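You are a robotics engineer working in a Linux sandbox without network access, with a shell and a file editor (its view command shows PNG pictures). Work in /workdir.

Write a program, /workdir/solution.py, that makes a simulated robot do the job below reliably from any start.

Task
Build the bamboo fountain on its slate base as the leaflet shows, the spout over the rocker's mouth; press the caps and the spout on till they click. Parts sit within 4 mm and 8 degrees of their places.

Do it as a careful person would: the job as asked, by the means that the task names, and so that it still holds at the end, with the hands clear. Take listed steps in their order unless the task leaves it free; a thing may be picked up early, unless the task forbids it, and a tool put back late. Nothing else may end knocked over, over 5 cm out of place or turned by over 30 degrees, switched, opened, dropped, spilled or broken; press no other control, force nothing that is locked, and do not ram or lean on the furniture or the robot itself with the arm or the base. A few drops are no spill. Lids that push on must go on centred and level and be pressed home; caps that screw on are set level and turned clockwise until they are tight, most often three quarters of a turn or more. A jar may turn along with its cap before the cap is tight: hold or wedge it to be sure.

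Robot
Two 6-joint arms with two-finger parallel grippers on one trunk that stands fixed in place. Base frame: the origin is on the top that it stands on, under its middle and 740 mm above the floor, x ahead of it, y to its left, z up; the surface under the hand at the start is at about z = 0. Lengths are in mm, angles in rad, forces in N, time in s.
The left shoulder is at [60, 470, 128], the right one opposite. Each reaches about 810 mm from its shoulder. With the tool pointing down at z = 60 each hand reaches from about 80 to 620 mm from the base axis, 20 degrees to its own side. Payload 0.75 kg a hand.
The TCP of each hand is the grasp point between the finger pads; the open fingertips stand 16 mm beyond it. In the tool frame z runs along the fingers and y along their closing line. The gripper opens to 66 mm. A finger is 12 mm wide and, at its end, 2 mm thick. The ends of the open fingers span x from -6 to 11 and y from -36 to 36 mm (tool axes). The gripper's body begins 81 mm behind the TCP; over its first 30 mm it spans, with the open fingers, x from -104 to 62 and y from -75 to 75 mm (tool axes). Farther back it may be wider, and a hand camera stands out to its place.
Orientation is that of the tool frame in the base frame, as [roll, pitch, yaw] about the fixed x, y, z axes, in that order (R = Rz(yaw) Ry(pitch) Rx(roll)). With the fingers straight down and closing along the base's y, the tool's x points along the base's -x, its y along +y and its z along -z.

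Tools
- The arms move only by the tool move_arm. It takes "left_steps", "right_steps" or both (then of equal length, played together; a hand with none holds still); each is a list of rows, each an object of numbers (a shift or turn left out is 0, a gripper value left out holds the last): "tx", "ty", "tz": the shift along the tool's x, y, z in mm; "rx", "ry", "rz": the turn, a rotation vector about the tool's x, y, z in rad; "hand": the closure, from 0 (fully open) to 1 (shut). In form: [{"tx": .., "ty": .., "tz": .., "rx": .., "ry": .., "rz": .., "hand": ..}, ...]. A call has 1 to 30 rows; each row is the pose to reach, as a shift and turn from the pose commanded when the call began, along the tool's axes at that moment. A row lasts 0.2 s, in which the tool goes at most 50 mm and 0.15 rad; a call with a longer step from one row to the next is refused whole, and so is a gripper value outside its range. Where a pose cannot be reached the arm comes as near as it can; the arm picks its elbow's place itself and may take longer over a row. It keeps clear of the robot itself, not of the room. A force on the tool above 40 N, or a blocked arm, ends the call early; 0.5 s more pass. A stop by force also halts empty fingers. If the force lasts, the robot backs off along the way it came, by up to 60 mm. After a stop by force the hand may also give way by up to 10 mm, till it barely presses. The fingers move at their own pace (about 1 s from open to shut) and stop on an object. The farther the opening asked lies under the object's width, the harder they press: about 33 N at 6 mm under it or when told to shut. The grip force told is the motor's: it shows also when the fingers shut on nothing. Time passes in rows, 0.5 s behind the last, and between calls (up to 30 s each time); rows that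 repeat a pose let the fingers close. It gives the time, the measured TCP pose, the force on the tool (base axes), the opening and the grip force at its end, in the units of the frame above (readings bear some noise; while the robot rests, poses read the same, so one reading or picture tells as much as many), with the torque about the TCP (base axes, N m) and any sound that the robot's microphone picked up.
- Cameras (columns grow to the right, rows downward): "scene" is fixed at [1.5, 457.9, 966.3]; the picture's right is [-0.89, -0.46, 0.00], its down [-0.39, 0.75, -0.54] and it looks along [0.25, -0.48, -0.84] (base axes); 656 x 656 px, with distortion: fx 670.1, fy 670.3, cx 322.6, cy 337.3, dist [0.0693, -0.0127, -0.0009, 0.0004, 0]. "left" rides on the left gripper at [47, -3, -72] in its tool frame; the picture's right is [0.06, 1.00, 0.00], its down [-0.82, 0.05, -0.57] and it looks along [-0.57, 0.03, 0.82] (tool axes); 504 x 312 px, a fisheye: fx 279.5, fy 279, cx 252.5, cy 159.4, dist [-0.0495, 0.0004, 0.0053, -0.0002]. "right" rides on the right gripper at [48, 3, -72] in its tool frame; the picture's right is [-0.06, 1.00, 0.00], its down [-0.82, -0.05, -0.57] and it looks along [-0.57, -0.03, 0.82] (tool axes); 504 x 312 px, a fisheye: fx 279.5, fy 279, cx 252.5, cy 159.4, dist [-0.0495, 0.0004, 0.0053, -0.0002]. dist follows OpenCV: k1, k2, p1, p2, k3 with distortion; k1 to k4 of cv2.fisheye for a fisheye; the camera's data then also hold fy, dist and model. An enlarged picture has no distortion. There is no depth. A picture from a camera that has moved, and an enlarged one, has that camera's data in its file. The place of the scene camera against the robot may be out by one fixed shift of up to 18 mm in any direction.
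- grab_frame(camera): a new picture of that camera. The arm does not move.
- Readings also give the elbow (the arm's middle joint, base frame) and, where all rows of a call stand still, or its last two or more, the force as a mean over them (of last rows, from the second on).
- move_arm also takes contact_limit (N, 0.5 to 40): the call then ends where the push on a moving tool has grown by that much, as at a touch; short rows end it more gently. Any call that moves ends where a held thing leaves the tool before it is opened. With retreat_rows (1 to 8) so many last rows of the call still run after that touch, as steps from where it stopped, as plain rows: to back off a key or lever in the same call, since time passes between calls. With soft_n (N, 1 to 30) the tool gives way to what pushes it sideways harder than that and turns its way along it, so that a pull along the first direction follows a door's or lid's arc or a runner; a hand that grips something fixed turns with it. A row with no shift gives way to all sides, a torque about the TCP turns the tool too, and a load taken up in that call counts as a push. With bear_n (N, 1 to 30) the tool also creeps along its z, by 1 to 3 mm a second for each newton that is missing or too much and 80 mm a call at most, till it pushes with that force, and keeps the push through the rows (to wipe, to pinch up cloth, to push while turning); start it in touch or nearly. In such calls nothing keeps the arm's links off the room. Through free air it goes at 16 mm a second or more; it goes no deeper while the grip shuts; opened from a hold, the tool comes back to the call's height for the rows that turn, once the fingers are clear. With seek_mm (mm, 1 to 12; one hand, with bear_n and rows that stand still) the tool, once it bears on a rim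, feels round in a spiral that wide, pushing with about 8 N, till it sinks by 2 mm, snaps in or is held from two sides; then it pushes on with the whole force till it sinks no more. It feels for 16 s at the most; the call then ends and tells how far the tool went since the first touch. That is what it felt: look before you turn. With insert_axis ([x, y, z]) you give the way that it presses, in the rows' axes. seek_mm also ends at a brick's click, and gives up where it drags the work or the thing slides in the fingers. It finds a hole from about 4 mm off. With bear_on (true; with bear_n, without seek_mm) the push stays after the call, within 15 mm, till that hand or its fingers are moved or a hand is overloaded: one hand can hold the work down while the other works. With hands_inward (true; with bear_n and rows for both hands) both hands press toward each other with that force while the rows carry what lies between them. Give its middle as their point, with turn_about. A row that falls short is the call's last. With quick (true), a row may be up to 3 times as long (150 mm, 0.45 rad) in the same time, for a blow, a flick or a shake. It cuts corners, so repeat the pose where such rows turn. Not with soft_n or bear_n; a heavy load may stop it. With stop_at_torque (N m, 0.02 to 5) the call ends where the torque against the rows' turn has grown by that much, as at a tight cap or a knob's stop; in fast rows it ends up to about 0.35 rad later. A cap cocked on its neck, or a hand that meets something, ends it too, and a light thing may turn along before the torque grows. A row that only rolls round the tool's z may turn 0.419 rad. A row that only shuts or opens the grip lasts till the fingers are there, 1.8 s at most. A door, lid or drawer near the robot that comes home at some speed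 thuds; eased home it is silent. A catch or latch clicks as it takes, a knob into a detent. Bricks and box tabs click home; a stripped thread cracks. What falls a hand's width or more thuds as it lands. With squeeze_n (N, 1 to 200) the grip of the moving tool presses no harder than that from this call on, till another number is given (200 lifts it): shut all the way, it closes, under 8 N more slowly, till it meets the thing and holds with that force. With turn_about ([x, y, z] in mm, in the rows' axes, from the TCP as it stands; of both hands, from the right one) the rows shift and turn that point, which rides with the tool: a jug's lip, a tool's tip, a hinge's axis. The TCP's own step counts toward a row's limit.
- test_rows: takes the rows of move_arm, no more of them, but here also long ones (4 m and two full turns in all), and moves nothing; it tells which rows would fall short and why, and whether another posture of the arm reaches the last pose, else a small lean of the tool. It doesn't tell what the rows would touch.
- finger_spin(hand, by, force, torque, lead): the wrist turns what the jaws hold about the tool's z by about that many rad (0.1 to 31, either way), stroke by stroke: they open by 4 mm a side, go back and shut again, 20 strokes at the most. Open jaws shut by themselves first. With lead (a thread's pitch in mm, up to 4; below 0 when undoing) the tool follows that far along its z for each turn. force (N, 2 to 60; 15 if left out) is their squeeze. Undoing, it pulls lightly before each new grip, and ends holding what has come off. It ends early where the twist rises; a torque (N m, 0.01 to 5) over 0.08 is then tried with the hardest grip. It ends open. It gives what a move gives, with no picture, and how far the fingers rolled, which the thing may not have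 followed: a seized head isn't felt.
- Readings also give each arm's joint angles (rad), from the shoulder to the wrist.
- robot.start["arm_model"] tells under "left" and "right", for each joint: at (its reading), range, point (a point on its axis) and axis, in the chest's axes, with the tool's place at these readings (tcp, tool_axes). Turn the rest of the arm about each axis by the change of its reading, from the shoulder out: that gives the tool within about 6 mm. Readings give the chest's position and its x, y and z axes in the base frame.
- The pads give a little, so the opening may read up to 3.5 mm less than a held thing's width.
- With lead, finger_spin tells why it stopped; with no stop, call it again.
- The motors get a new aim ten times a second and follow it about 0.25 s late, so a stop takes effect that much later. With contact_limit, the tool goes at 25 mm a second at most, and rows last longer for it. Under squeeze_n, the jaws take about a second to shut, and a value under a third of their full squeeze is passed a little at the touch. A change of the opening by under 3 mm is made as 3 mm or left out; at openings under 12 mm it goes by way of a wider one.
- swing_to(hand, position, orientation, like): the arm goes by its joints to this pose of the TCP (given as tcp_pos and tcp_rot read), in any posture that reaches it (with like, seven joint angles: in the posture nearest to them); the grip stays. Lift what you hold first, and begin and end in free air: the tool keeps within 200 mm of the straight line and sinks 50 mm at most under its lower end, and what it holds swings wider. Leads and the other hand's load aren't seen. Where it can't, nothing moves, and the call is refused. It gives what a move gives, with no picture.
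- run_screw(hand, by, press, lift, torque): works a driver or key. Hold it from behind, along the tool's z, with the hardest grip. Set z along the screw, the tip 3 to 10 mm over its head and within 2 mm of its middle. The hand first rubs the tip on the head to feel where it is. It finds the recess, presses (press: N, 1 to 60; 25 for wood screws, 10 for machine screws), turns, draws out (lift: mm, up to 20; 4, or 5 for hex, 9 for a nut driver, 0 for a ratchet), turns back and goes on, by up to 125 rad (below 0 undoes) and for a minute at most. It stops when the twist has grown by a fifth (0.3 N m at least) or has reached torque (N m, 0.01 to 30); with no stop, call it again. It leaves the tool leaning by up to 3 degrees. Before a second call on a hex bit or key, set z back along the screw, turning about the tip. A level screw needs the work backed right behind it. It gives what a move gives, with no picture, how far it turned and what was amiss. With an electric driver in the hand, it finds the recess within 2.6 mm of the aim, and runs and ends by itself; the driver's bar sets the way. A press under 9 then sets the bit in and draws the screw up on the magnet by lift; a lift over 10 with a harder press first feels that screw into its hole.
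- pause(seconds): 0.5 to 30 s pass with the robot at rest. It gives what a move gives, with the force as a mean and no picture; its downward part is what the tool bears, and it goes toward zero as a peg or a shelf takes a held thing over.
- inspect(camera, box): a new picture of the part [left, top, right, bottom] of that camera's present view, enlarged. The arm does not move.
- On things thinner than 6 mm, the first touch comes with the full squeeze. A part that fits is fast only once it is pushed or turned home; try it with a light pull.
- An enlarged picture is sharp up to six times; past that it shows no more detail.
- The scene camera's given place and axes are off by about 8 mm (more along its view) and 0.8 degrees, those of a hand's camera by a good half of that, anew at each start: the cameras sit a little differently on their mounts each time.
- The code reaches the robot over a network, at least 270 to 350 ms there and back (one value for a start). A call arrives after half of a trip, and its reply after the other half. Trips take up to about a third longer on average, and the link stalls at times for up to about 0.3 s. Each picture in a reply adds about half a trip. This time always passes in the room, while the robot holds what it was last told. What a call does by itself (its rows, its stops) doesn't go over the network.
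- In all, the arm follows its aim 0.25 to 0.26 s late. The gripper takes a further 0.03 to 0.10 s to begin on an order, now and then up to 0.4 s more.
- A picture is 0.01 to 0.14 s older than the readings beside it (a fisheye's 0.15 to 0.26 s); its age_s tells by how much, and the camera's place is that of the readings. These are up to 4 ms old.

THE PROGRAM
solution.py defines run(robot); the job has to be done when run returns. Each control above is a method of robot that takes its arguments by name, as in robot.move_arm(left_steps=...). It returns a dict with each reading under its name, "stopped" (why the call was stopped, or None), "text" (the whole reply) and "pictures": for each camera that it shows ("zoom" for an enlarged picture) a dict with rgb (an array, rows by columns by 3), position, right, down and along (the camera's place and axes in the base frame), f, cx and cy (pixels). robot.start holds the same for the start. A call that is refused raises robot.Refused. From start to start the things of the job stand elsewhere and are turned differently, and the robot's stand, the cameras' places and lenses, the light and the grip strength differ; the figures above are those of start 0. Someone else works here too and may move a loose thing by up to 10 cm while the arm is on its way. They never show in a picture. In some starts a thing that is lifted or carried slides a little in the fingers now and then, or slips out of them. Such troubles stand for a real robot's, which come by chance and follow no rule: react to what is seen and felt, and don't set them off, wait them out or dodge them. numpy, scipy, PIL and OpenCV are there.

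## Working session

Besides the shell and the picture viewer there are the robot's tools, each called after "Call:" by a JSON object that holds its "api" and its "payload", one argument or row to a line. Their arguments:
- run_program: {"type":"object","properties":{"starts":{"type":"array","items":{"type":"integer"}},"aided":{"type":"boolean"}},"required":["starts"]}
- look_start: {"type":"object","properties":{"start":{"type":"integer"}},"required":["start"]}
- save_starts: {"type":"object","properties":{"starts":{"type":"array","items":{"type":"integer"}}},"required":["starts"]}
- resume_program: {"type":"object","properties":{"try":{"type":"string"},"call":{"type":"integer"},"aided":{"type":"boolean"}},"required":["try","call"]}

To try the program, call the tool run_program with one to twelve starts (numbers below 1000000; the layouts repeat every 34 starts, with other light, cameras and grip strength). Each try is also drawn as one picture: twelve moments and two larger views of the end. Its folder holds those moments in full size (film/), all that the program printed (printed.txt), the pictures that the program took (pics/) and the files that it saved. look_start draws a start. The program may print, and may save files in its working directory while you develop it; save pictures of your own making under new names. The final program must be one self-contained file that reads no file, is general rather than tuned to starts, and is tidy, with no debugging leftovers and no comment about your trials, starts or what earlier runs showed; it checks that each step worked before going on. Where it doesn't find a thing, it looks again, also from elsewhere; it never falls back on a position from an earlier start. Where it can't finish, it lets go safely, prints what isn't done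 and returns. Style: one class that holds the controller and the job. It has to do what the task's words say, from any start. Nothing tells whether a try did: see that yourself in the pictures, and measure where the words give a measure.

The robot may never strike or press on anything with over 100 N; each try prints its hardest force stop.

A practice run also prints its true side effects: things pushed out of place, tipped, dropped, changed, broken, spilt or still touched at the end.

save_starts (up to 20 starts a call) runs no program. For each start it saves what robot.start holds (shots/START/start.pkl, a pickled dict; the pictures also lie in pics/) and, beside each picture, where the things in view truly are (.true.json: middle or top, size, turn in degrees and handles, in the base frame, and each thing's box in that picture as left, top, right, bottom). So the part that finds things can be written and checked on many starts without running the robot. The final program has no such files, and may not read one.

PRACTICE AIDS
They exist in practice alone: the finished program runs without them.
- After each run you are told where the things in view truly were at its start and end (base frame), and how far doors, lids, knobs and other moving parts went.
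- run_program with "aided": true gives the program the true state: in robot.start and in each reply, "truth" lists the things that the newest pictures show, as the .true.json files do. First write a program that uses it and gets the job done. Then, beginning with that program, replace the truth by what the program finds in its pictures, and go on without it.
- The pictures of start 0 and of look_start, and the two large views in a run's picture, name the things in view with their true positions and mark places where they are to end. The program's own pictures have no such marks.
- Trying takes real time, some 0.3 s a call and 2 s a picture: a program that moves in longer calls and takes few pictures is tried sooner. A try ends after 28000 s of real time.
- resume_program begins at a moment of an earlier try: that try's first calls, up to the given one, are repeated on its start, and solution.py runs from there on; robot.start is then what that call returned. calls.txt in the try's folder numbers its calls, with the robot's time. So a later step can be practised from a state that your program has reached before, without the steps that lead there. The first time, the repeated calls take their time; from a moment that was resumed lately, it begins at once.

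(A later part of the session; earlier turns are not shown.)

```bash
cd /workdir && awk '/PLAN spout/{f=1} f' runs/019_start73/log.txt | grep -vE "board" | cut -c1-230 | head -42
```

```text
[1723.4 c 113] PLAN spout left [157.  12.  15.] cost 6.98 pad [ 0.   0.  40.5] z [ 0.284  0.109 -0.953] [-0.282  0.106 -0.954] 48 48
[1741.7 c 113]   v113 locate spout 0.86/64 0.98/217 0.96/157 0.86/273 strain 1.21
[1741.7 c 113]     moved [-0.313  0.699  0.064] [0.266 0.338 0.041] trim [-0.147 -0.477 -0.643] fill [0.961 0.975 0.943] match 0.94
[1750.3 c 114]   gripped spout 28.6 of 30 28.9 [[-1.2, 0.0, -3.2], [-0.8, -0.6, -0.5], [-0.0, 0.9, -0.4], [0.3, 0.8, -1.1]]
[1761.8 c 114]   v114 load spout 0.95/94 0.99/212 1.00/39 1.00/92 strain 1.09
[1761.8 c 114]     grip [ 1.42   0.355 -0.262] [-0.422  0.561  0.157] trim [-1.175 -0.029  0.046] [-0.01  -0.036  0.047] tip [-1.472  1.413  0.93 ] match 0.97
[1766.5 c 114]   v115 load spout 0.97/86 0.99/211 1.00/34 0.97/103 strain 0.92
[1766.5 c 114]     grip [-0.023 -0.317 -0.802] [-0.122  0.239  0.129] trim [ 0.646 -0.66   0.457] [ 0.007 -0.026  0.022] tip [ 0.741 -0.868  1.415] match 0.98
[1766.5 c 114]     align [ 0.535 -1.456  3.047] 0.17 [[0.2, 0.5, -8.5], [0.2, 0.5, -1.7]]
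[1772.4 c 114]     lower [(2.0, 0.9, 0.4, 0.4, 2.5), (-2.0, 0.8, -0.2, -0.7, 7.2), (-3.0, 0.7, -0.3, -0.7, 6.4)]
[1780.7 c 114]   v116 locate spout 0.96/170 0.98/216 0.99/205 0.99/157 strain 1.46
[1780.7 c 114]     moved [ 0.463  0.582 -0.733] [-0.016 -0.167  0.278] trim [ 0.47   0.973 -0.528] fill [0.96  0.942 0.986] match 0.97
[1780.7 c 114] RESULT spout [  51.823 -205.951   14.532] [1.044 0.006] False
[1780.7 c 114] PLAN spout right final cost 2.19 pad [ 0.   0.  40.5] z [-0.419  0.303 -0.856] [ 0.005  0.866 -0.5  ] 48 48
[1792.7 c 115]   v117 locate spout 0.97/170 1.00/213 0.99/210 0.00/0 strain 0.88
[1792.7 c 115]     moved [-0.376 -0.526  0.478] [-0.031  0.009  0.051] trim [-0.285  0.176 -0.307] fill [0.953 0.981] match 0.97
[1803.2 c 115]   gripped spout 28.6 of 30 28.7 [[-2.1, 0.0, -1.5], [-2.1, 0.1, -1.8], [-1.3, 0.8, -0.1], [-0.6, -0.4, 0.6]]
[1815.7 c 115]   v118 load spout 1.00/94 0.98/186 0.97/87 0.85/249 strain 1.76
[1815.7 c 115]     grip [ 0.268 -0.196  1.285] [-0.296 -0.131 -0.467] trim [ 0.143 -0.609 -1.521] [-0.164  0.122  0.065] tip [ 0.237  0.423 -1.957] match 0.97
[1819.4 c 116]   v119 load spout 1.00/97 0.98/191 0.98/87 0.85/248 strain 2.08
[1819.4 c 116]     grip [-1.382  0.947 -0.402] [-0.062  0.079  0.036] trim [-1.375  1.09   0.866] [-0.115  0.003  0.02 ] tip [-0.45   0.01  -0.156] match 0.97
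[1819.4 c 116]     align [-0.543  0.626  2.056] 0.35 [[0.1, -0.6, -2.2]]
[1828.1 c 116]     lower [(25.8, -0.3, -0.3, 22.1, 2.6), (21.8, 0.3, 0.0, 18.7, 1.8), (3.8, 0.3, 0.1, 5.5, 1.5), (-0.2, -0.5, 0.5, -0.0, 2.7), (-3.0, 0.2, 0.8, -0.1, 4.8)]
[1828.1 c 116]   v120 load spout 1.00/87 1.00/184 0.97/89 0.91/236 strain 1.54
[1828.1 c 116]     grip [ 1.325 -0.775  0.047] [ 0.305 -0.781  0.26 ] trim [ 0.775 -0.232  0.339] [-0.053 -0.107 -0.08 ] tip [-0.168 -0.146  1.468] match 0.98
[1837.3 c 116]   v121 locate spout 0.99/147 0.96/216 0.97/220 0.92/239 strain 1.63
[1837.3 c 116]     moved [-0.214 -1.424  1.476] [-0.127  0.156  5.895] trim [ 0.35  -0.225 -1.163] fill [0.97  0.938 0.983] match 0.96
[1837.3 c 116] RESULT spout [-66.527  55.634 136.621] [2.062 0.103] False
[1849.0 c 117]   v122 locate spout 0.99/205 1.00/116 1.00/225 0.91/272 strain 1.33
[1849.0 c 117]     moved [ 0.039 -0.243  0.116] [ 0.245 -0.224 -0.107] trim [ 0.399  0.234 -0.274] fill [0.973 0.987 0.979] match 0.99
[1863.1 c 117]     push 9 [-0.268  0.246 -0.601] [-1.9, 0.7, 5.7]
[1864.7 c 117]    reply: left None ['heard: snap'] [-0.737  0.426  1.087 -0.016  1.639 -0.721]
[1864.7 c 117]     push 14 [ 0.035 -0.037 -0.899] [5.6, -4.0, 16.5]
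[1866.2 c 117]     push 19 [ 0.035 -0.037 -0.899] [4.0, -2.9, 19.0]
[1867.8 c 117]     push 23 [ 0.035 -0.037 -0.899] [2.3, -1.6, 21.6]
[1869.3 c 117]     push 27 [ 0.035 -0.037 -0.899] [4.1, -3.6, 27.4]
[1876.9 c 117]   v123 locate spout 0.99/205 1.00/147 1.00/225 0.91/272 strain 1.63
[1876.9 c 117]     moved [ 0.108 -1.841  0.309] [ 0.084 -0.092  5.775] trim [ 0.003  0.204 -0.858] fill [0.97  0.987 0.971] match 0.99
[1876.9 c 117] RESULT spout [-66.156  56.052 135.541] [1.87  0.101] True
[1884.5 c 119]   v124 locate short cane 0.00/0 0.90/32 1.00/45 0.88/309 strain 1.28
[1884.5 c 119]     moved [-0.187 -0.143 -0.412] [-0.259 -0.124  0.128] trim [ 0.078 -0.152 -0.117] fill [0.    0.753 0.985] match 0.9
[1884.5 c 119]   v125 locate medium cane 1.00/11 1.00/47 1.00/60 0.88/309 strain 1.28
```

```bash
cd /workdir && awk '/NOTE DROP cap/{f=1} f' runs/019_start83/log.txt | grep -vE "board|findings|search|rivals|align|push|locate [a-z]* cane|locate (rail|column|collar|stone|bowl)| moved \[" | cut -c1-200 | head -70
```

```text
[1395.6 c  90] NOTE DROP cap [350.  24. 186.]
[1397.0 c  90]    reply: right None ['heard: thud'] [ 1.033  0.724  0.56   0.113  1.632 -0.833]
[1400.6 c  90] SETBACK the cap slipped out of the fingers
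[1409.4 c  90] FIND AGAIN ['cap'] [350.755  23.892 158.242]
[1587.1 c 103] found cap [819.5 451.7  10.7] z [0.   0.01 1.  ] fill 0.81 match 0.68 shown 1.0
[1587.1 c 103] PLAN cap right final cost 0.18 pad [ 0.  0. 12.] z [ 0.162  0.198 -0.967] [ 0.251  0.064 -0.966] 54 54
[1606.9 c 105]   v109 locate cap 0.86/121 0.00/0 0.88/213 0.00/0 strain 0.88
[1615.2 c 105]   gripped cap 34.4 of 36 28.9 [[0.1, 0.7, 0.8], [-0.3, 0.8, -0.4]]
[1623.1 c 105]   v110 load cap 0.00/0 1.00/76 0.98/159 1.00/92 strain 1.67
[1623.1 c 105]     grip [-1.078  0.111 -0.149] [ 0.132 -0.258 -0.207] trim [-0.115  0.043  0.776] [0.188 0.094 0.151] tip [0.861 0.449 1.192] match 0.97
[1634.3 c 105]   v111 load cap 0.00/0 0.99/77 0.93/155 1.00/88 strain 1.58
[1634.3 c 105]     grip [-0.625 -0.393 -0.169] [-0.134  5.756  0.12 ] trim [-0.014 -0.06   0.018] [ 0.186  0.063 -0.009] tip [-0.584 -0.495  0.247] match 0.93
[1644.6 c 106]   v112 load cap 0.00/0 0.98/75 0.95/150 1.00/86 strain 1.64
[1644.6 c 106]     grip [-0.605  0.353 -0.282] [ 0.169  6.079 -0.169] trim [ 0.441 -0.643 -0.716] [0.023 0.014 0.101] tip [-0.392 -0.519 -0.386] match 0.94
[1655.1 c 106]    reply: right None ['heard: snap'] [ 1.232  0.565  1.115 -0.485  1.162  1.012]
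[1655.1 c 106]   v113 load cap 0.00/0 0.98/69 0.97/141 1.00/82 strain 1.28
[1655.1 c 106]     grip [-1.143  0.006 -0.827] [-0.148  6.325  0.114] trim [-0.348 -0.376  0.366] [ 0.008 -0.002  0.015] tip [-0.93  -0.486  1.416] match 0.95
[1665.6 c 106]   v114 load cap 0.00/0 1.00/61 0.95/136 1.00/65 strain 1.45
[1665.6 c 106]     grip [-1.799 -0.01  -1.492] [ 0.242  5.557 -0.145] trim [ 0.449 -0.334 -0.4  ] [-0.045  0.001 -0.025] tip [ 0.205 -0.485  1.591] match 0.94
[1665.6 c 106] SETBACK the cap has shifted in the fingers
[1675.2 c 107] PLAN cap right [ 90. 221.   0.] cost 0.25 pad [-3.357  0.009  7.496] z [ 0.5    0.107 -0.859] [-0.111  0.609 -0.785] None 53.9
[1684.4 c 108]   v115 load cap 0.00/0 0.88/154 0.88/134 0.00/0 strain 0.78
[1684.4 c 108]     grip [ 0.011 -0.182 -0.243] [-0.104 -1.375  0.172] trim [-0.09   0.225 -0.51 ] [ 0.07   0.04  -0.004] tip [ 0.066  0.301 -0.244] match 0.87
[1696.5 c 108]   v116 load cap 0.00/0 0.80/155 0.92/133 0.00/0 strain 1.1
[1696.5 c 108]     grip [-0.211  0.105 -0.016] [-0.064  0.039  0.14 ] trim [-0.382  0.095 -0.737] [ 0.096  0.086 -0.004] tip [-0.546  0.256 -0.588] match 0.84
[1700.8 c 108]     lower [(-2.8, -2.2, 0.8, 1.2, 12.4), (-3.0, -2.4, 0.1, -0.3, 8.4)]
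[1707.5 c 109]   v117 locate cap 0.00/0 0.89/208 0.94/188 0.00/0 strain 1.82
[1707.5 c 109] RESULT cap [-189.237 -229.851   -0.869] [4.261 0.005] False
[1716.1 c 118]   v127 locate post 0.50/123 0.76/208 0.55/128 0.95/424 strain 1.48
[1716.1 c 119]   v128 locate post 0.97/252 0.89/277 0.94/112 0.95/426 strain 1.56
[1716.1 c 121]   v129 locate rocker 0.88/615 0.88/546 0.81/482 0.95/419 strain 1.94
[1716.1 c 122] PLAN cap left final cost 0.15 pad [ 0.  0. 12.] z [-0.002  0.004 -1.   ] [-0. -0. -1.] 54 54
[1734.8 c 122]   v130 locate cap 0.92/83 0.84/215 0.98/183 0.00/0 strain 1.58
[1746.1 c 123]   gripped cap 34.4 of 36 29.1 [[0.6, 0.2, 0.7], [-0.6, -1.1, -1.0], [0.2, -2.0, 1.2], [0.1, 1.8, -1.8], [0.1, 0.8, 0.5]]
[1753.1 c 123]   v131 load cap 0.94/29 0.92/175 0.98/131 0.95/202 strain 1.61
[1753.1 c 123]     grip [-3.382 -0.404 -0.958] [-0.648 -0.62   0.022] trim [ 0.322  1.01  -0.026] [-0.07   0.125  0.07 ] tip [ 2.552 -1.695  0.936] match 0.93
[1765.0 c 124]   v132 load cap 0.70/28 0.92/163 0.93/136 0.97/217 strain 1.45
[1765.0 c 124]     grip [ 0.356  0.244 -0.757] [ 0.473  5.18  -0.055] trim [ 0.422 -0.745  0.631] [-0.038 -0.175 -0.005] tip [-0.326  0.294  1.188] match 0.89
[1776.0 c 125]   v133 load cap 0.67/27 0.88/158 0.94/137 0.96/203 strain 1.35
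[1776.0 c 125]     grip [-0.676  0.056 -1.301] [-0.025  5.787  0.017] trim [-0.617  0.288 -0.708] [-0.01  -0.028 -0.006] tip [-0.87   0.659  0.466] match 0.87
[1786.7 c 126]   v134 load cap 0.86/46 0.94/153 0.93/135 0.97/194 strain 1.29
[1786.7 c 126]     grip [-0.152 -0.037 -1.348] [0.101 5.573 0.097] trim [-0.568 -0.48   0.479] [ 0.034  0.044 -0.053] tip [-1.275  0.167  1.607] match 0.91
[1797.3 c 126]   v135 load cap 0.91/62 0.92/155 1.00/140 0.97/194 strain 1.36
[1797.3 c 126]     grip [-1.048 -0.219 -2.738] [0.153 5.064 0.169] trim [-0.126  0.345 -0.181] [-0.064  0.007 -0.062] tip [-0.582  0.468  2.556] match 0.94
[1797.3 c 126] SETBACK the cap has shifted in the fingers
[1802.2 c 126] PLAN cap left final cost 0.55 pad [-2.382  0.322  4.147] z [-0.08  -0.281 -0.957] [ 0.312 -0.182 -0.932] None 53.9
[1805.3 c 127]   v136 load cap 0.86/51 0.98/141 0.94/132 0.97/174 strain 3.1
[1805.3 c 127]     grip [-1.764  0.404 -3.521] [ 2.941 12.885 -1.541] trim [-1.116  0.006  0.127] [ 0.025 -0.003 -0.1  ] tip [-1.6    0.447  3.644] match 0.93
[1819.0 c 128]   v137 load cap 0.93/105 0.83/62 0.91/151 0.97/160 strain 4.84
[1819.0 c 128]     grip [-6.598  0.275 -0.266] [-1.89  26.057  1.674] trim [-3.271  2.294  0.268] [0.156 0.283 0.032] tip [ 1.196 -0.1    3.214] match 0.89
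[1819.0 c 128] SETBACK the cap has shifted in the fingers
[1824.6 c 128] PLAN cap left [586. 480.  18.] cost 0.3 pad [-4.921 -0.071 -5.632] z [ 0.516 -0.1   -0.851] [ 0.471  0.161 -0.867] None 53.9
[1832.5 c 129]    reply: left stopped in row 10 (left hand): the held thing left the tool; the commanded pose is now the measured one ['heard: thud', 'stopped in row 10 (left hand): the held thing lef
[1832.5 c 129] SETBACK the left arm stopped: stopped in row 10 (left hand): the held thing left the tool; the commanded pose is now the measured one
[1834.5 c 129]    reply: left None ['heard: thud, thud'] [-0.895  0.276  1.344  0.356  1.196  0.166]
[1841.2 c 129] FIND AGAIN ['cap'] [444.379 112.674 201.781]
[1868.5 c 130] found cap [501.5 192.6  18.2] z [0.08 1.   0.01] fill 0.62 match 0.66 shown 3.0
[1886.7 c 138]   v148 locate post 0.04/123 0.32/132 0.25/137 0.88/449 strain 2.45
[1886.7 c 140]   v149 locate post 0.94/252 0.92/268 0.89/138 0.88/453 strain 2.36
[1886.7 c 144]   v150 locate rocker 0.12/569 0.18/594 0.25/510 0.88/461 strain 6.86
[1886.7 c 144] NOTE amiss post
[1886.7 c 147]   v151 locate post 0.18/78 0.29/165 0.28/141 0.94/322 strain 5.88
[1911.6 c 150]   v152 locate post 0.10/115 0.37/163 0.31/139 0.95/312 strain 4.33
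[1922.8 c 154]   v153 locate post 0.05/85 0.31/218 0.44/134 0.95/314 strain 5.21
[1922.8 c 154] FIND AGAIN ['post'] [350.165  24.524   7.427]
[1957.4 c 159] found post [255.6  91.9  39.4] z [ 0.83 -0.56  0.  ] fill 0.93 match 0.66 shown 3.7
[1957.4 c 159] NOTE amiss rocker
[1957.4 c 161]   v155 locate rocker 0.19/683 0.52/62 0.98/305 0.97/431 strain 5.15
[1973.6 c 164]   v156 locate rocker 0.19/654 0.13/529 0.51/63 0.98/307 strain 4.5
[1982.6 c 168]   v157 locate rocker 0.13/586 0.18/649 0.48/53 0.97/304 strain 5.19
```

```bash
cd /workdir && wc -l src/*.py && cat src/e_arm.py
```

```text
   205 src/a_kin.py
   115 src/b_solid.py
   221 src/c_parts.py
   259 src/d_vision.py
   265 src/e_arm.py
   229 src/f_look.py
   228 src/g_find.py
   149 src/h_plan.py
   473 src/i_job.py
    89 src/y_dev.py
     4 src/z_run.py
  2237 total


# ---------------------------------------------------------------- the controller and the job

Setback = RuntimeError
ROW_KEYS = ("tx", "ty", "tz", "rx", "ry", "rz")
CRUISE_HEIGHT = 185  # mm; a hand and its load cross the table above this
STANDOFF = 70  # mm from which the fingers go in straight
CARRY_COST = 2.5
SEATED, CLICKED_ON = (3.5, 0.11), (6, 0.25)  # mm and rad by which a part in its place may seem to be off


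def camera_name(arm):
    return arm.side if arm else "scene"


class FountainBuilder:
    """Finds the parts, plans grips for them and builds the fountain, checking each step with the cameras."""

    def __init__(self, robot):
        self.robot = robot
        self.random = np.random.default_rng(1)
        self.lenses = robot.start["pictures"]
        self.clicked, self.presses = False, 0
        self.arms = [self.new_arm(side) for side in ("left", "right")]
        self.note(robot.start)
        for arm in self.arms:
            arm.command = arm.q.copy()
            arm.lens = inv(arm.read) @ camera_pose(self.lenses[arm.side])
        self.scene_fix = np.eye(4)
        self.balance = {}
        self.table_ends = np.array([-530.0, 530.0])
        self.floor = 165
        self.base = None
        self.things, self.suspects = [], []
        self.steps = leaflet_steps()

    def new_arm(self, side):
        model = self.robot.start["arm_model"][side]
        way = np.sign(model["axis"][0][2])
        return Bag(side=side, shoulder=np.add(model["point"][1], self.robot.start["chest position"]),
                   signs=np.array([way, 1, 1, way, 1, way]), errors=np.zeros(len(ARM_ERRORS)), spread=spread_of(ARM_ERRORS),
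                   sights=[], trim=np.eye(4), lead=np.zeros(6), adrift=True, held=None, grip=None, width=0)

    def other(self, arm):
        return self.arms[arm is self.arms[0]]

    # ------------------------------------------------------------ where the robot is

    def note(self, reply):
        for arm in self.arms:
            roll, pitch, yaw = reply[arm.side + "_tcp_rot"]
            arm.read = pose(reply[arm.side + "_tcp_pos"], rot(yaw * Z) @ rot(pitch * Y) @ rot(roll * X))
            arm.q = np.delete(reply[arm.side + "_joint angles"], 2) * arm.signs
            arm.opening, arm.force = reply[arm.side + "_opening"], reply[arm.side + "_force"]
        self.reply = reply  #dev
        return self.listen(reply)

    def listen(self, reply):
        self.clicked |= any(word in reply["text"].partition("heard")[2] for word in ("snap", "click"))
        return reply

    def tool(self, arm, q=None):
        """The tool's true pose, as far as it is known."""
        return arm.trim @ true_tool(arm.shoulder, arm.q if q is None else q, arm.errors)

    def rough_postures(self, arm, tools):
        """Joint readings for many true tool poses, leaving the joints' flex aside."""
        return backward(np.zeros(3), inv(stand(arm.shoulder, arm.errors)) @ tools) - arm.errors[:6]

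    def posture(self, arm, tool):
        """Joint readings at which the tool truly has this pose, or None."""
        q = bent = backward(np.zeros(3), inv(arm.trim @ stand(arm.shoulder, arm.errors)) @ tool)
        if np.isnan(bent).any():
            return None
        for _ in range(3):
            q = bent - bending(q, arm.errors)
        return q if within_limits(q, 0.04) else None

    def links(self, arm, q):
        frames, foot = chain(np.zeros(3), q + bending(q, arm.errors)), arm.trim @ stand(arm.shoulder, arm.errors)
        return foot @ frames.upper, foot @ frames.lower, foot @ frames.tool

    def arm_bodies(self, arm, q=None, opening=None):
        upper, lower, tool = self.links(arm, arm.q if q is None else q)
        fingers = [(form, tool @ T, margin) for T in finger_poses(arm.opening if opening is None else opening)
                   for form, margin in ((FINGERTIP, 1.5), (FINGER_ROOT, 3))]
        return [(UPPER_LINK, upper, 8), (LOWER_LINK, lower, 8), (WRIST, tool, 6), (PALM, tool, 5)] + fingers

    def fixtures(self):
        feet = [apply(stand(arm.shoulder, arm.errors), np.zeros(3)) * [1, 1, 0] for arm in self.arms]
        return [(PLINTH, pose(foot), 3) for foot in feet] + [(MAST, pose(np.mean(feet, 0) - 60 * X), 8)]

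    def standing(self, *without):
        """The things that rest somewhere, as obstacles."""
        left_out = [id(thing) for thing in without] + [id(arm.held) for arm in self.arms]
        return [(thing.kind.form, thing.T, 12 if thing.kind is LEAFLET else 0) for thing in self.things if id(thing) not in left_out]

    def obstacles(self, *without):
        """All that the arms must not touch; what lies beyond the table's ends counts as a wall."""
        walls = [(SLAB_OF_ROOM, pose(y * Y, rot(np.sign(y) * np.pi / 2 * X)), 0) for y in self.table_ends]
        return self.standing(*without) + self.fixtures() + walls + [(SLAB_OF_ROOM, pose(self.floor * Z), 0)]

    def gap(self, arm, q, opening, obstacles, limit=12, laden=False):
        """Free room round an arm in a posture, up to a limit."""
        points, margins = hand_points(opening)
        read = chain(arm.shoulder, q)
        outlying = apply(read.tool, points[(np.hypot(points[:, 0], points[:, 1]) > 62) | (points[:, 2] > 10)])
        own = clearance(outlying, 0, [(UPPER_LINK, read.upper, 20), (LOWER_LINK, read.lower, 3),
                                      (KEEP_OUT, pose(arm.shoulder * [1, 1, 0]), 0)], 5)
        if own < 0:
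            return own - 1
        upper, lower, tool = self.links(arm, q)
        points = [apply(tool, points), apply(upper, UPPER_BEADS[:, :3]), apply(lower, LOWER_BEADS[:, :3]), apply(tool, [-165 * Z])]
        margins = [margins, UPPER_BEADS[:, 3], LOWER_BEADS[:, 3], 45]
        if laden and arm.held:
            points.append(apply(tool @ arm.grip, arm.held.kind.skin))
            margins.append(np.ones(len(points[-1])))
        return clearance(np.vstack(points), np.hstack(margins), obstacles, limit)

    def plinth_room(self, arm, q, opening):
        points = apply(forward(arm.shoulder, q), hand_points(opening)[0])
        return clearance(points, 0, [(KEEP_OUT, pose(arm.shoulder * [1, 1, 0]), 0)], 20)

    def allowed(self, arm, tool, opening):
        """Whether the controller lets the hand come as near to its own plinth as a grip at a tool pose asks."""
        for q in (self.posture(arm, way) for way in (tool, backed(tool, 40), raised(tool, 38))):
            if q is not None and self.plinth_room(arm, q, opening) < 20:
                tools = [forward(arm.shoulder, p) for p in np.linspace(arm.command, q, 9)[1:]]
                inward = unit((arm.shoulder - tools[-1][:3, 3]) * [1, 1, 0])
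                wider = (arm.opening - opening) / 2 * abs(inward @ tools[-1][:3, 1])
                reply = self.robot.test_rows(**self.rows(arm, [*tools, pose((3 - wider) * inward) @ tools[-1]]))
                if str(len(tools) + 1) in reply["text"].partition("(")[0]:
                    return False
        return True

    # ------------------------------------------------------------ moving

    def rows(self, arm, tools, opening=None):
        undo = inv(forward(arm.shoulder, arm.command))
        hand = {} if opening is None else {"hand": float(np.clip(1 - opening / SPAN, 0, 1))}
        return {arm.side + "_steps": [dict(zip(ROW_KEYS, map(float, untwist(undo @ tool))), **hand) for tool in tools]}

    def play(self, arm, commands, opening=None):
        """Sends commanded postures as rows."""
        commands = list(subdivided([arm.command, *commands], 40)[1:]) + [commands[-1]]
        for first in range(0, len(commands), 30):
            batch = commands[first:first + 30]
            was = np.r_[arm.command, arm.q]  #dev
            reply = self.note(self.robot.move_arm(**self.rows(arm, [forward(arm.shoulder, q) for q in batch], opening)))
            self.dev_move(arm, was, batch)  #dev
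            arm.command = arm.q.copy() if reply["stopped"] else batch[-1]
            self.dev_reply(arm)  #dev
            fell_short = "out of reach" in reply["text"]
            arm.adrift |= fell_short or bool(reply["stopped"])
            if reply["stopped"]:
                raise Setback(f"the {arm.side} arm stopped: {reply['stopped']}")
            if fell_short:
                arm.command = self.command_for(arm, arm.q)
                if stride(arm.command, batch[-1]) > 20:
                    raise Setback(f"the {arm.side} arm fell short")

    def anchor(self, arm):
        """Makes a hand's commanded pose known exactly, by commanding it outright."""
        T = forward(arm.shoulder, arm.command)
        angles = [np.arctan2(T[2, 1], T[2, 2]), -np.arcsin(T[2, 0]), np.arctan2(T[1, 0], T[0, 0])]
        arm.adrift = False
        self.note(self.robot.swing_to(hand=arm.side, position=T[:3, 3].tolist(), orientation=list(map(float, angles)),
                                      like=np.insert(arm.command * arm.signs, 2, 0).tolist()))

    def command_for(self, arm, q, heading=0):
        """The command under which the soft joints come to rest at q, each from the way that it is heading."""
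        return q - SAG * weight_torques(q) + arm.lead + heading * STICTION

    def follow(self, arm, path, pace=34, opening=None, free=True):
        """Moves along a path of postures; in free air it also learns how far the joints trail."""
        before, heading, commands = arm.q, np.zeros(6), []
        for q in paced([arm.q, *path], pace):
            moving = np.abs(q - before) > 3e-4
            heading, before = np.where(moving, np.sign(q - before), heading), np.where(moving, q, before)
            commands.append(self.command_for(arm, q, heading))
        self.play(arm, commands, opening)
        if free and not arm.adrift:
            arm.lead = np.clip(arm.lead + 0.17 * np.clip(q - arm.q, -0.012, 0.012) * (heading != 0), -0.03, 0.03)

    def line(self, arm, start, end, step=15):
        """Postures along a straight line between two tool poses, as far as the arm reaches."""
        change = untwist(inv(start) @ end)
        count = int(max(np.linalg.norm(change[:3]), 200 * np.linalg.norm(change[3:])) / step) + 1
        postures = (self.posture(arm, start @ twist(change * k / count)) for k in range(1, count + 1))
        path = list(itertools.takewhile(lambda q: q is not None, postures))
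        return path, len(path) == count

    def slide(self, arm, tool, pace=20, opening=None, free=True):
        path, whole = self.line(arm, self.tool(arm), tool)
        if not whole:
            raise Setback(f"the {arm.side} arm cannot reach")
        self.follow(arm, path, pace, opening, free)

    def settle(self, arm, tool, point=PAD, tolerance=0.5):
        """Brings a point of the tool frame to its place; the light wrist joints make up the last bit."""
        goal = self.posture(arm, tool)
        if goal is None:
            raise Setback(f"the {arm.side} arm cannot reach")
        for _ in range(7):
            now = self.tool(arm)
            miss = apply(tool, point) - apply(now, point)
            self.dev_miss.append(np.round(miss, 1).tolist())  #dev
            if np.linalg.norm(miss * [1, 1, 0.35]) < tolerance and np.linalg.norm(rotvec(inv(now) @ tool)) < 0.015:
                break
            step = goal - arm.q
            still = (np.abs(step) < 0.0025) & (np.arange(6) < 3)
            frames = chain(np.zeros(3), arm.q + arm.errors[:6])
            rates = np.hstack([np.cross(frames.axes, apply(frames.tool, point) - frames.pivots) * [1, 1, 0.3], 50 * frames.axes]).T
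            step[3:] += np.linalg.lstsq(rates[:, 3:], rates @ (step * still), rcond=None)[0]
            self.follow(arm, [arm.q + step * ~still], 2 if arm.adrift else 34)

    def climb(self, arm, q, opening, obstacles):
        """Postures straight up from q till hand and load are above all that stands on the table."""
        tool = self.tool(arm, q)
        lowest = apply(tool, hand_points(opening)[0])[:, 2].min()
        if arm.held:
            lowest = min(lowest, apply(tool @ arm.grip, arm.held.kind.skin)[:, 2].min())
        if lowest > CRUISE_HEIGHT - 5:
            return [q]
        least = min(self.gap(arm, q, opening, obstacles, laden=True), 4) - 1
        path = self.line(arm, tool, raised(tool, CRUISE_HEIGHT - lowest), 25)[0]
        return [q, *itertools.takewhile(lambda p: self.gap(arm, p, opening, obstacles, laden=True) > least, path)]

    def route(self, arm, goal, opening):
        """A free path of postures to a goal: up, across and down."""
        obstacles = self.obstacles() + [(form, T, 25) for form, T, _ in self.arm_bodies(self.other(arm))]
        up, down = (self.climb(arm, q, opening, obstacles) for q in (arm.q, goal))
        ends = [self.gap(arm, q, opening, obstacles, laden=True) for q in (up[-1], down[-1])]

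        def free(path, least):
            postures = subdivided(path, 18)
            return within_limits(postures[1:], 0.1).all() and all(self.gap(arm, q, opening, obstacles, laden=True) > least
                                                                  for q in self.random.permutation(postures))

        if stride(arm.q, goal) < 70 and free([arm.q, goal], 6):
            return [goal]
        for attempt in range(400):
            count = min(attempt, 1 + attempt % 2)
            scatter = min(0.1 + attempt / 150, 0.7)
            vias = np.linspace(up[-1], down[-1], count + 2)[1:-1] + scatter * self.random.normal([0, -0.7, 0, 0, 0, 0], 1, (count, 6))
            vias = np.clip(vias, JOINT_LOW + 0.05, JOINT_HIGH - 0.05)
            if free([up[-1], *vias, down[-1]], min(*ends, 12 if attempt < 200 else 5) - 2):
                return up[1:] + list(vias) + down[::-1]
        raise Setback(f"no free way for the {arm.side} arm")

    def travel(self, arm, goal, opening=None):
        if goal is None:
            raise Setback(f"the {arm.side} arm cannot reach")
        if arm.adrift:
            self.follow(arm, self.climb(arm, arm.q, arm.opening, self.obstacles()))
            self.anchor(arm)
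        self.follow(arm, self.route(arm, goal, max(arm.opening, opening or 0)), opening=opening)

    def wake(self):
        """Lifts both hands."""
        for arm in self.arms:
            rise = max(280 - arm.read[2, 3], 1) / np.linalg.norm(arm.read[:2, 3] - arm.shoulder[:2])
            self.play(arm, [np.minimum(arm.q + [0, -rise, 0, 0, rise, 0], JOINT_HIGH)])
            self.anchor(arm)
```

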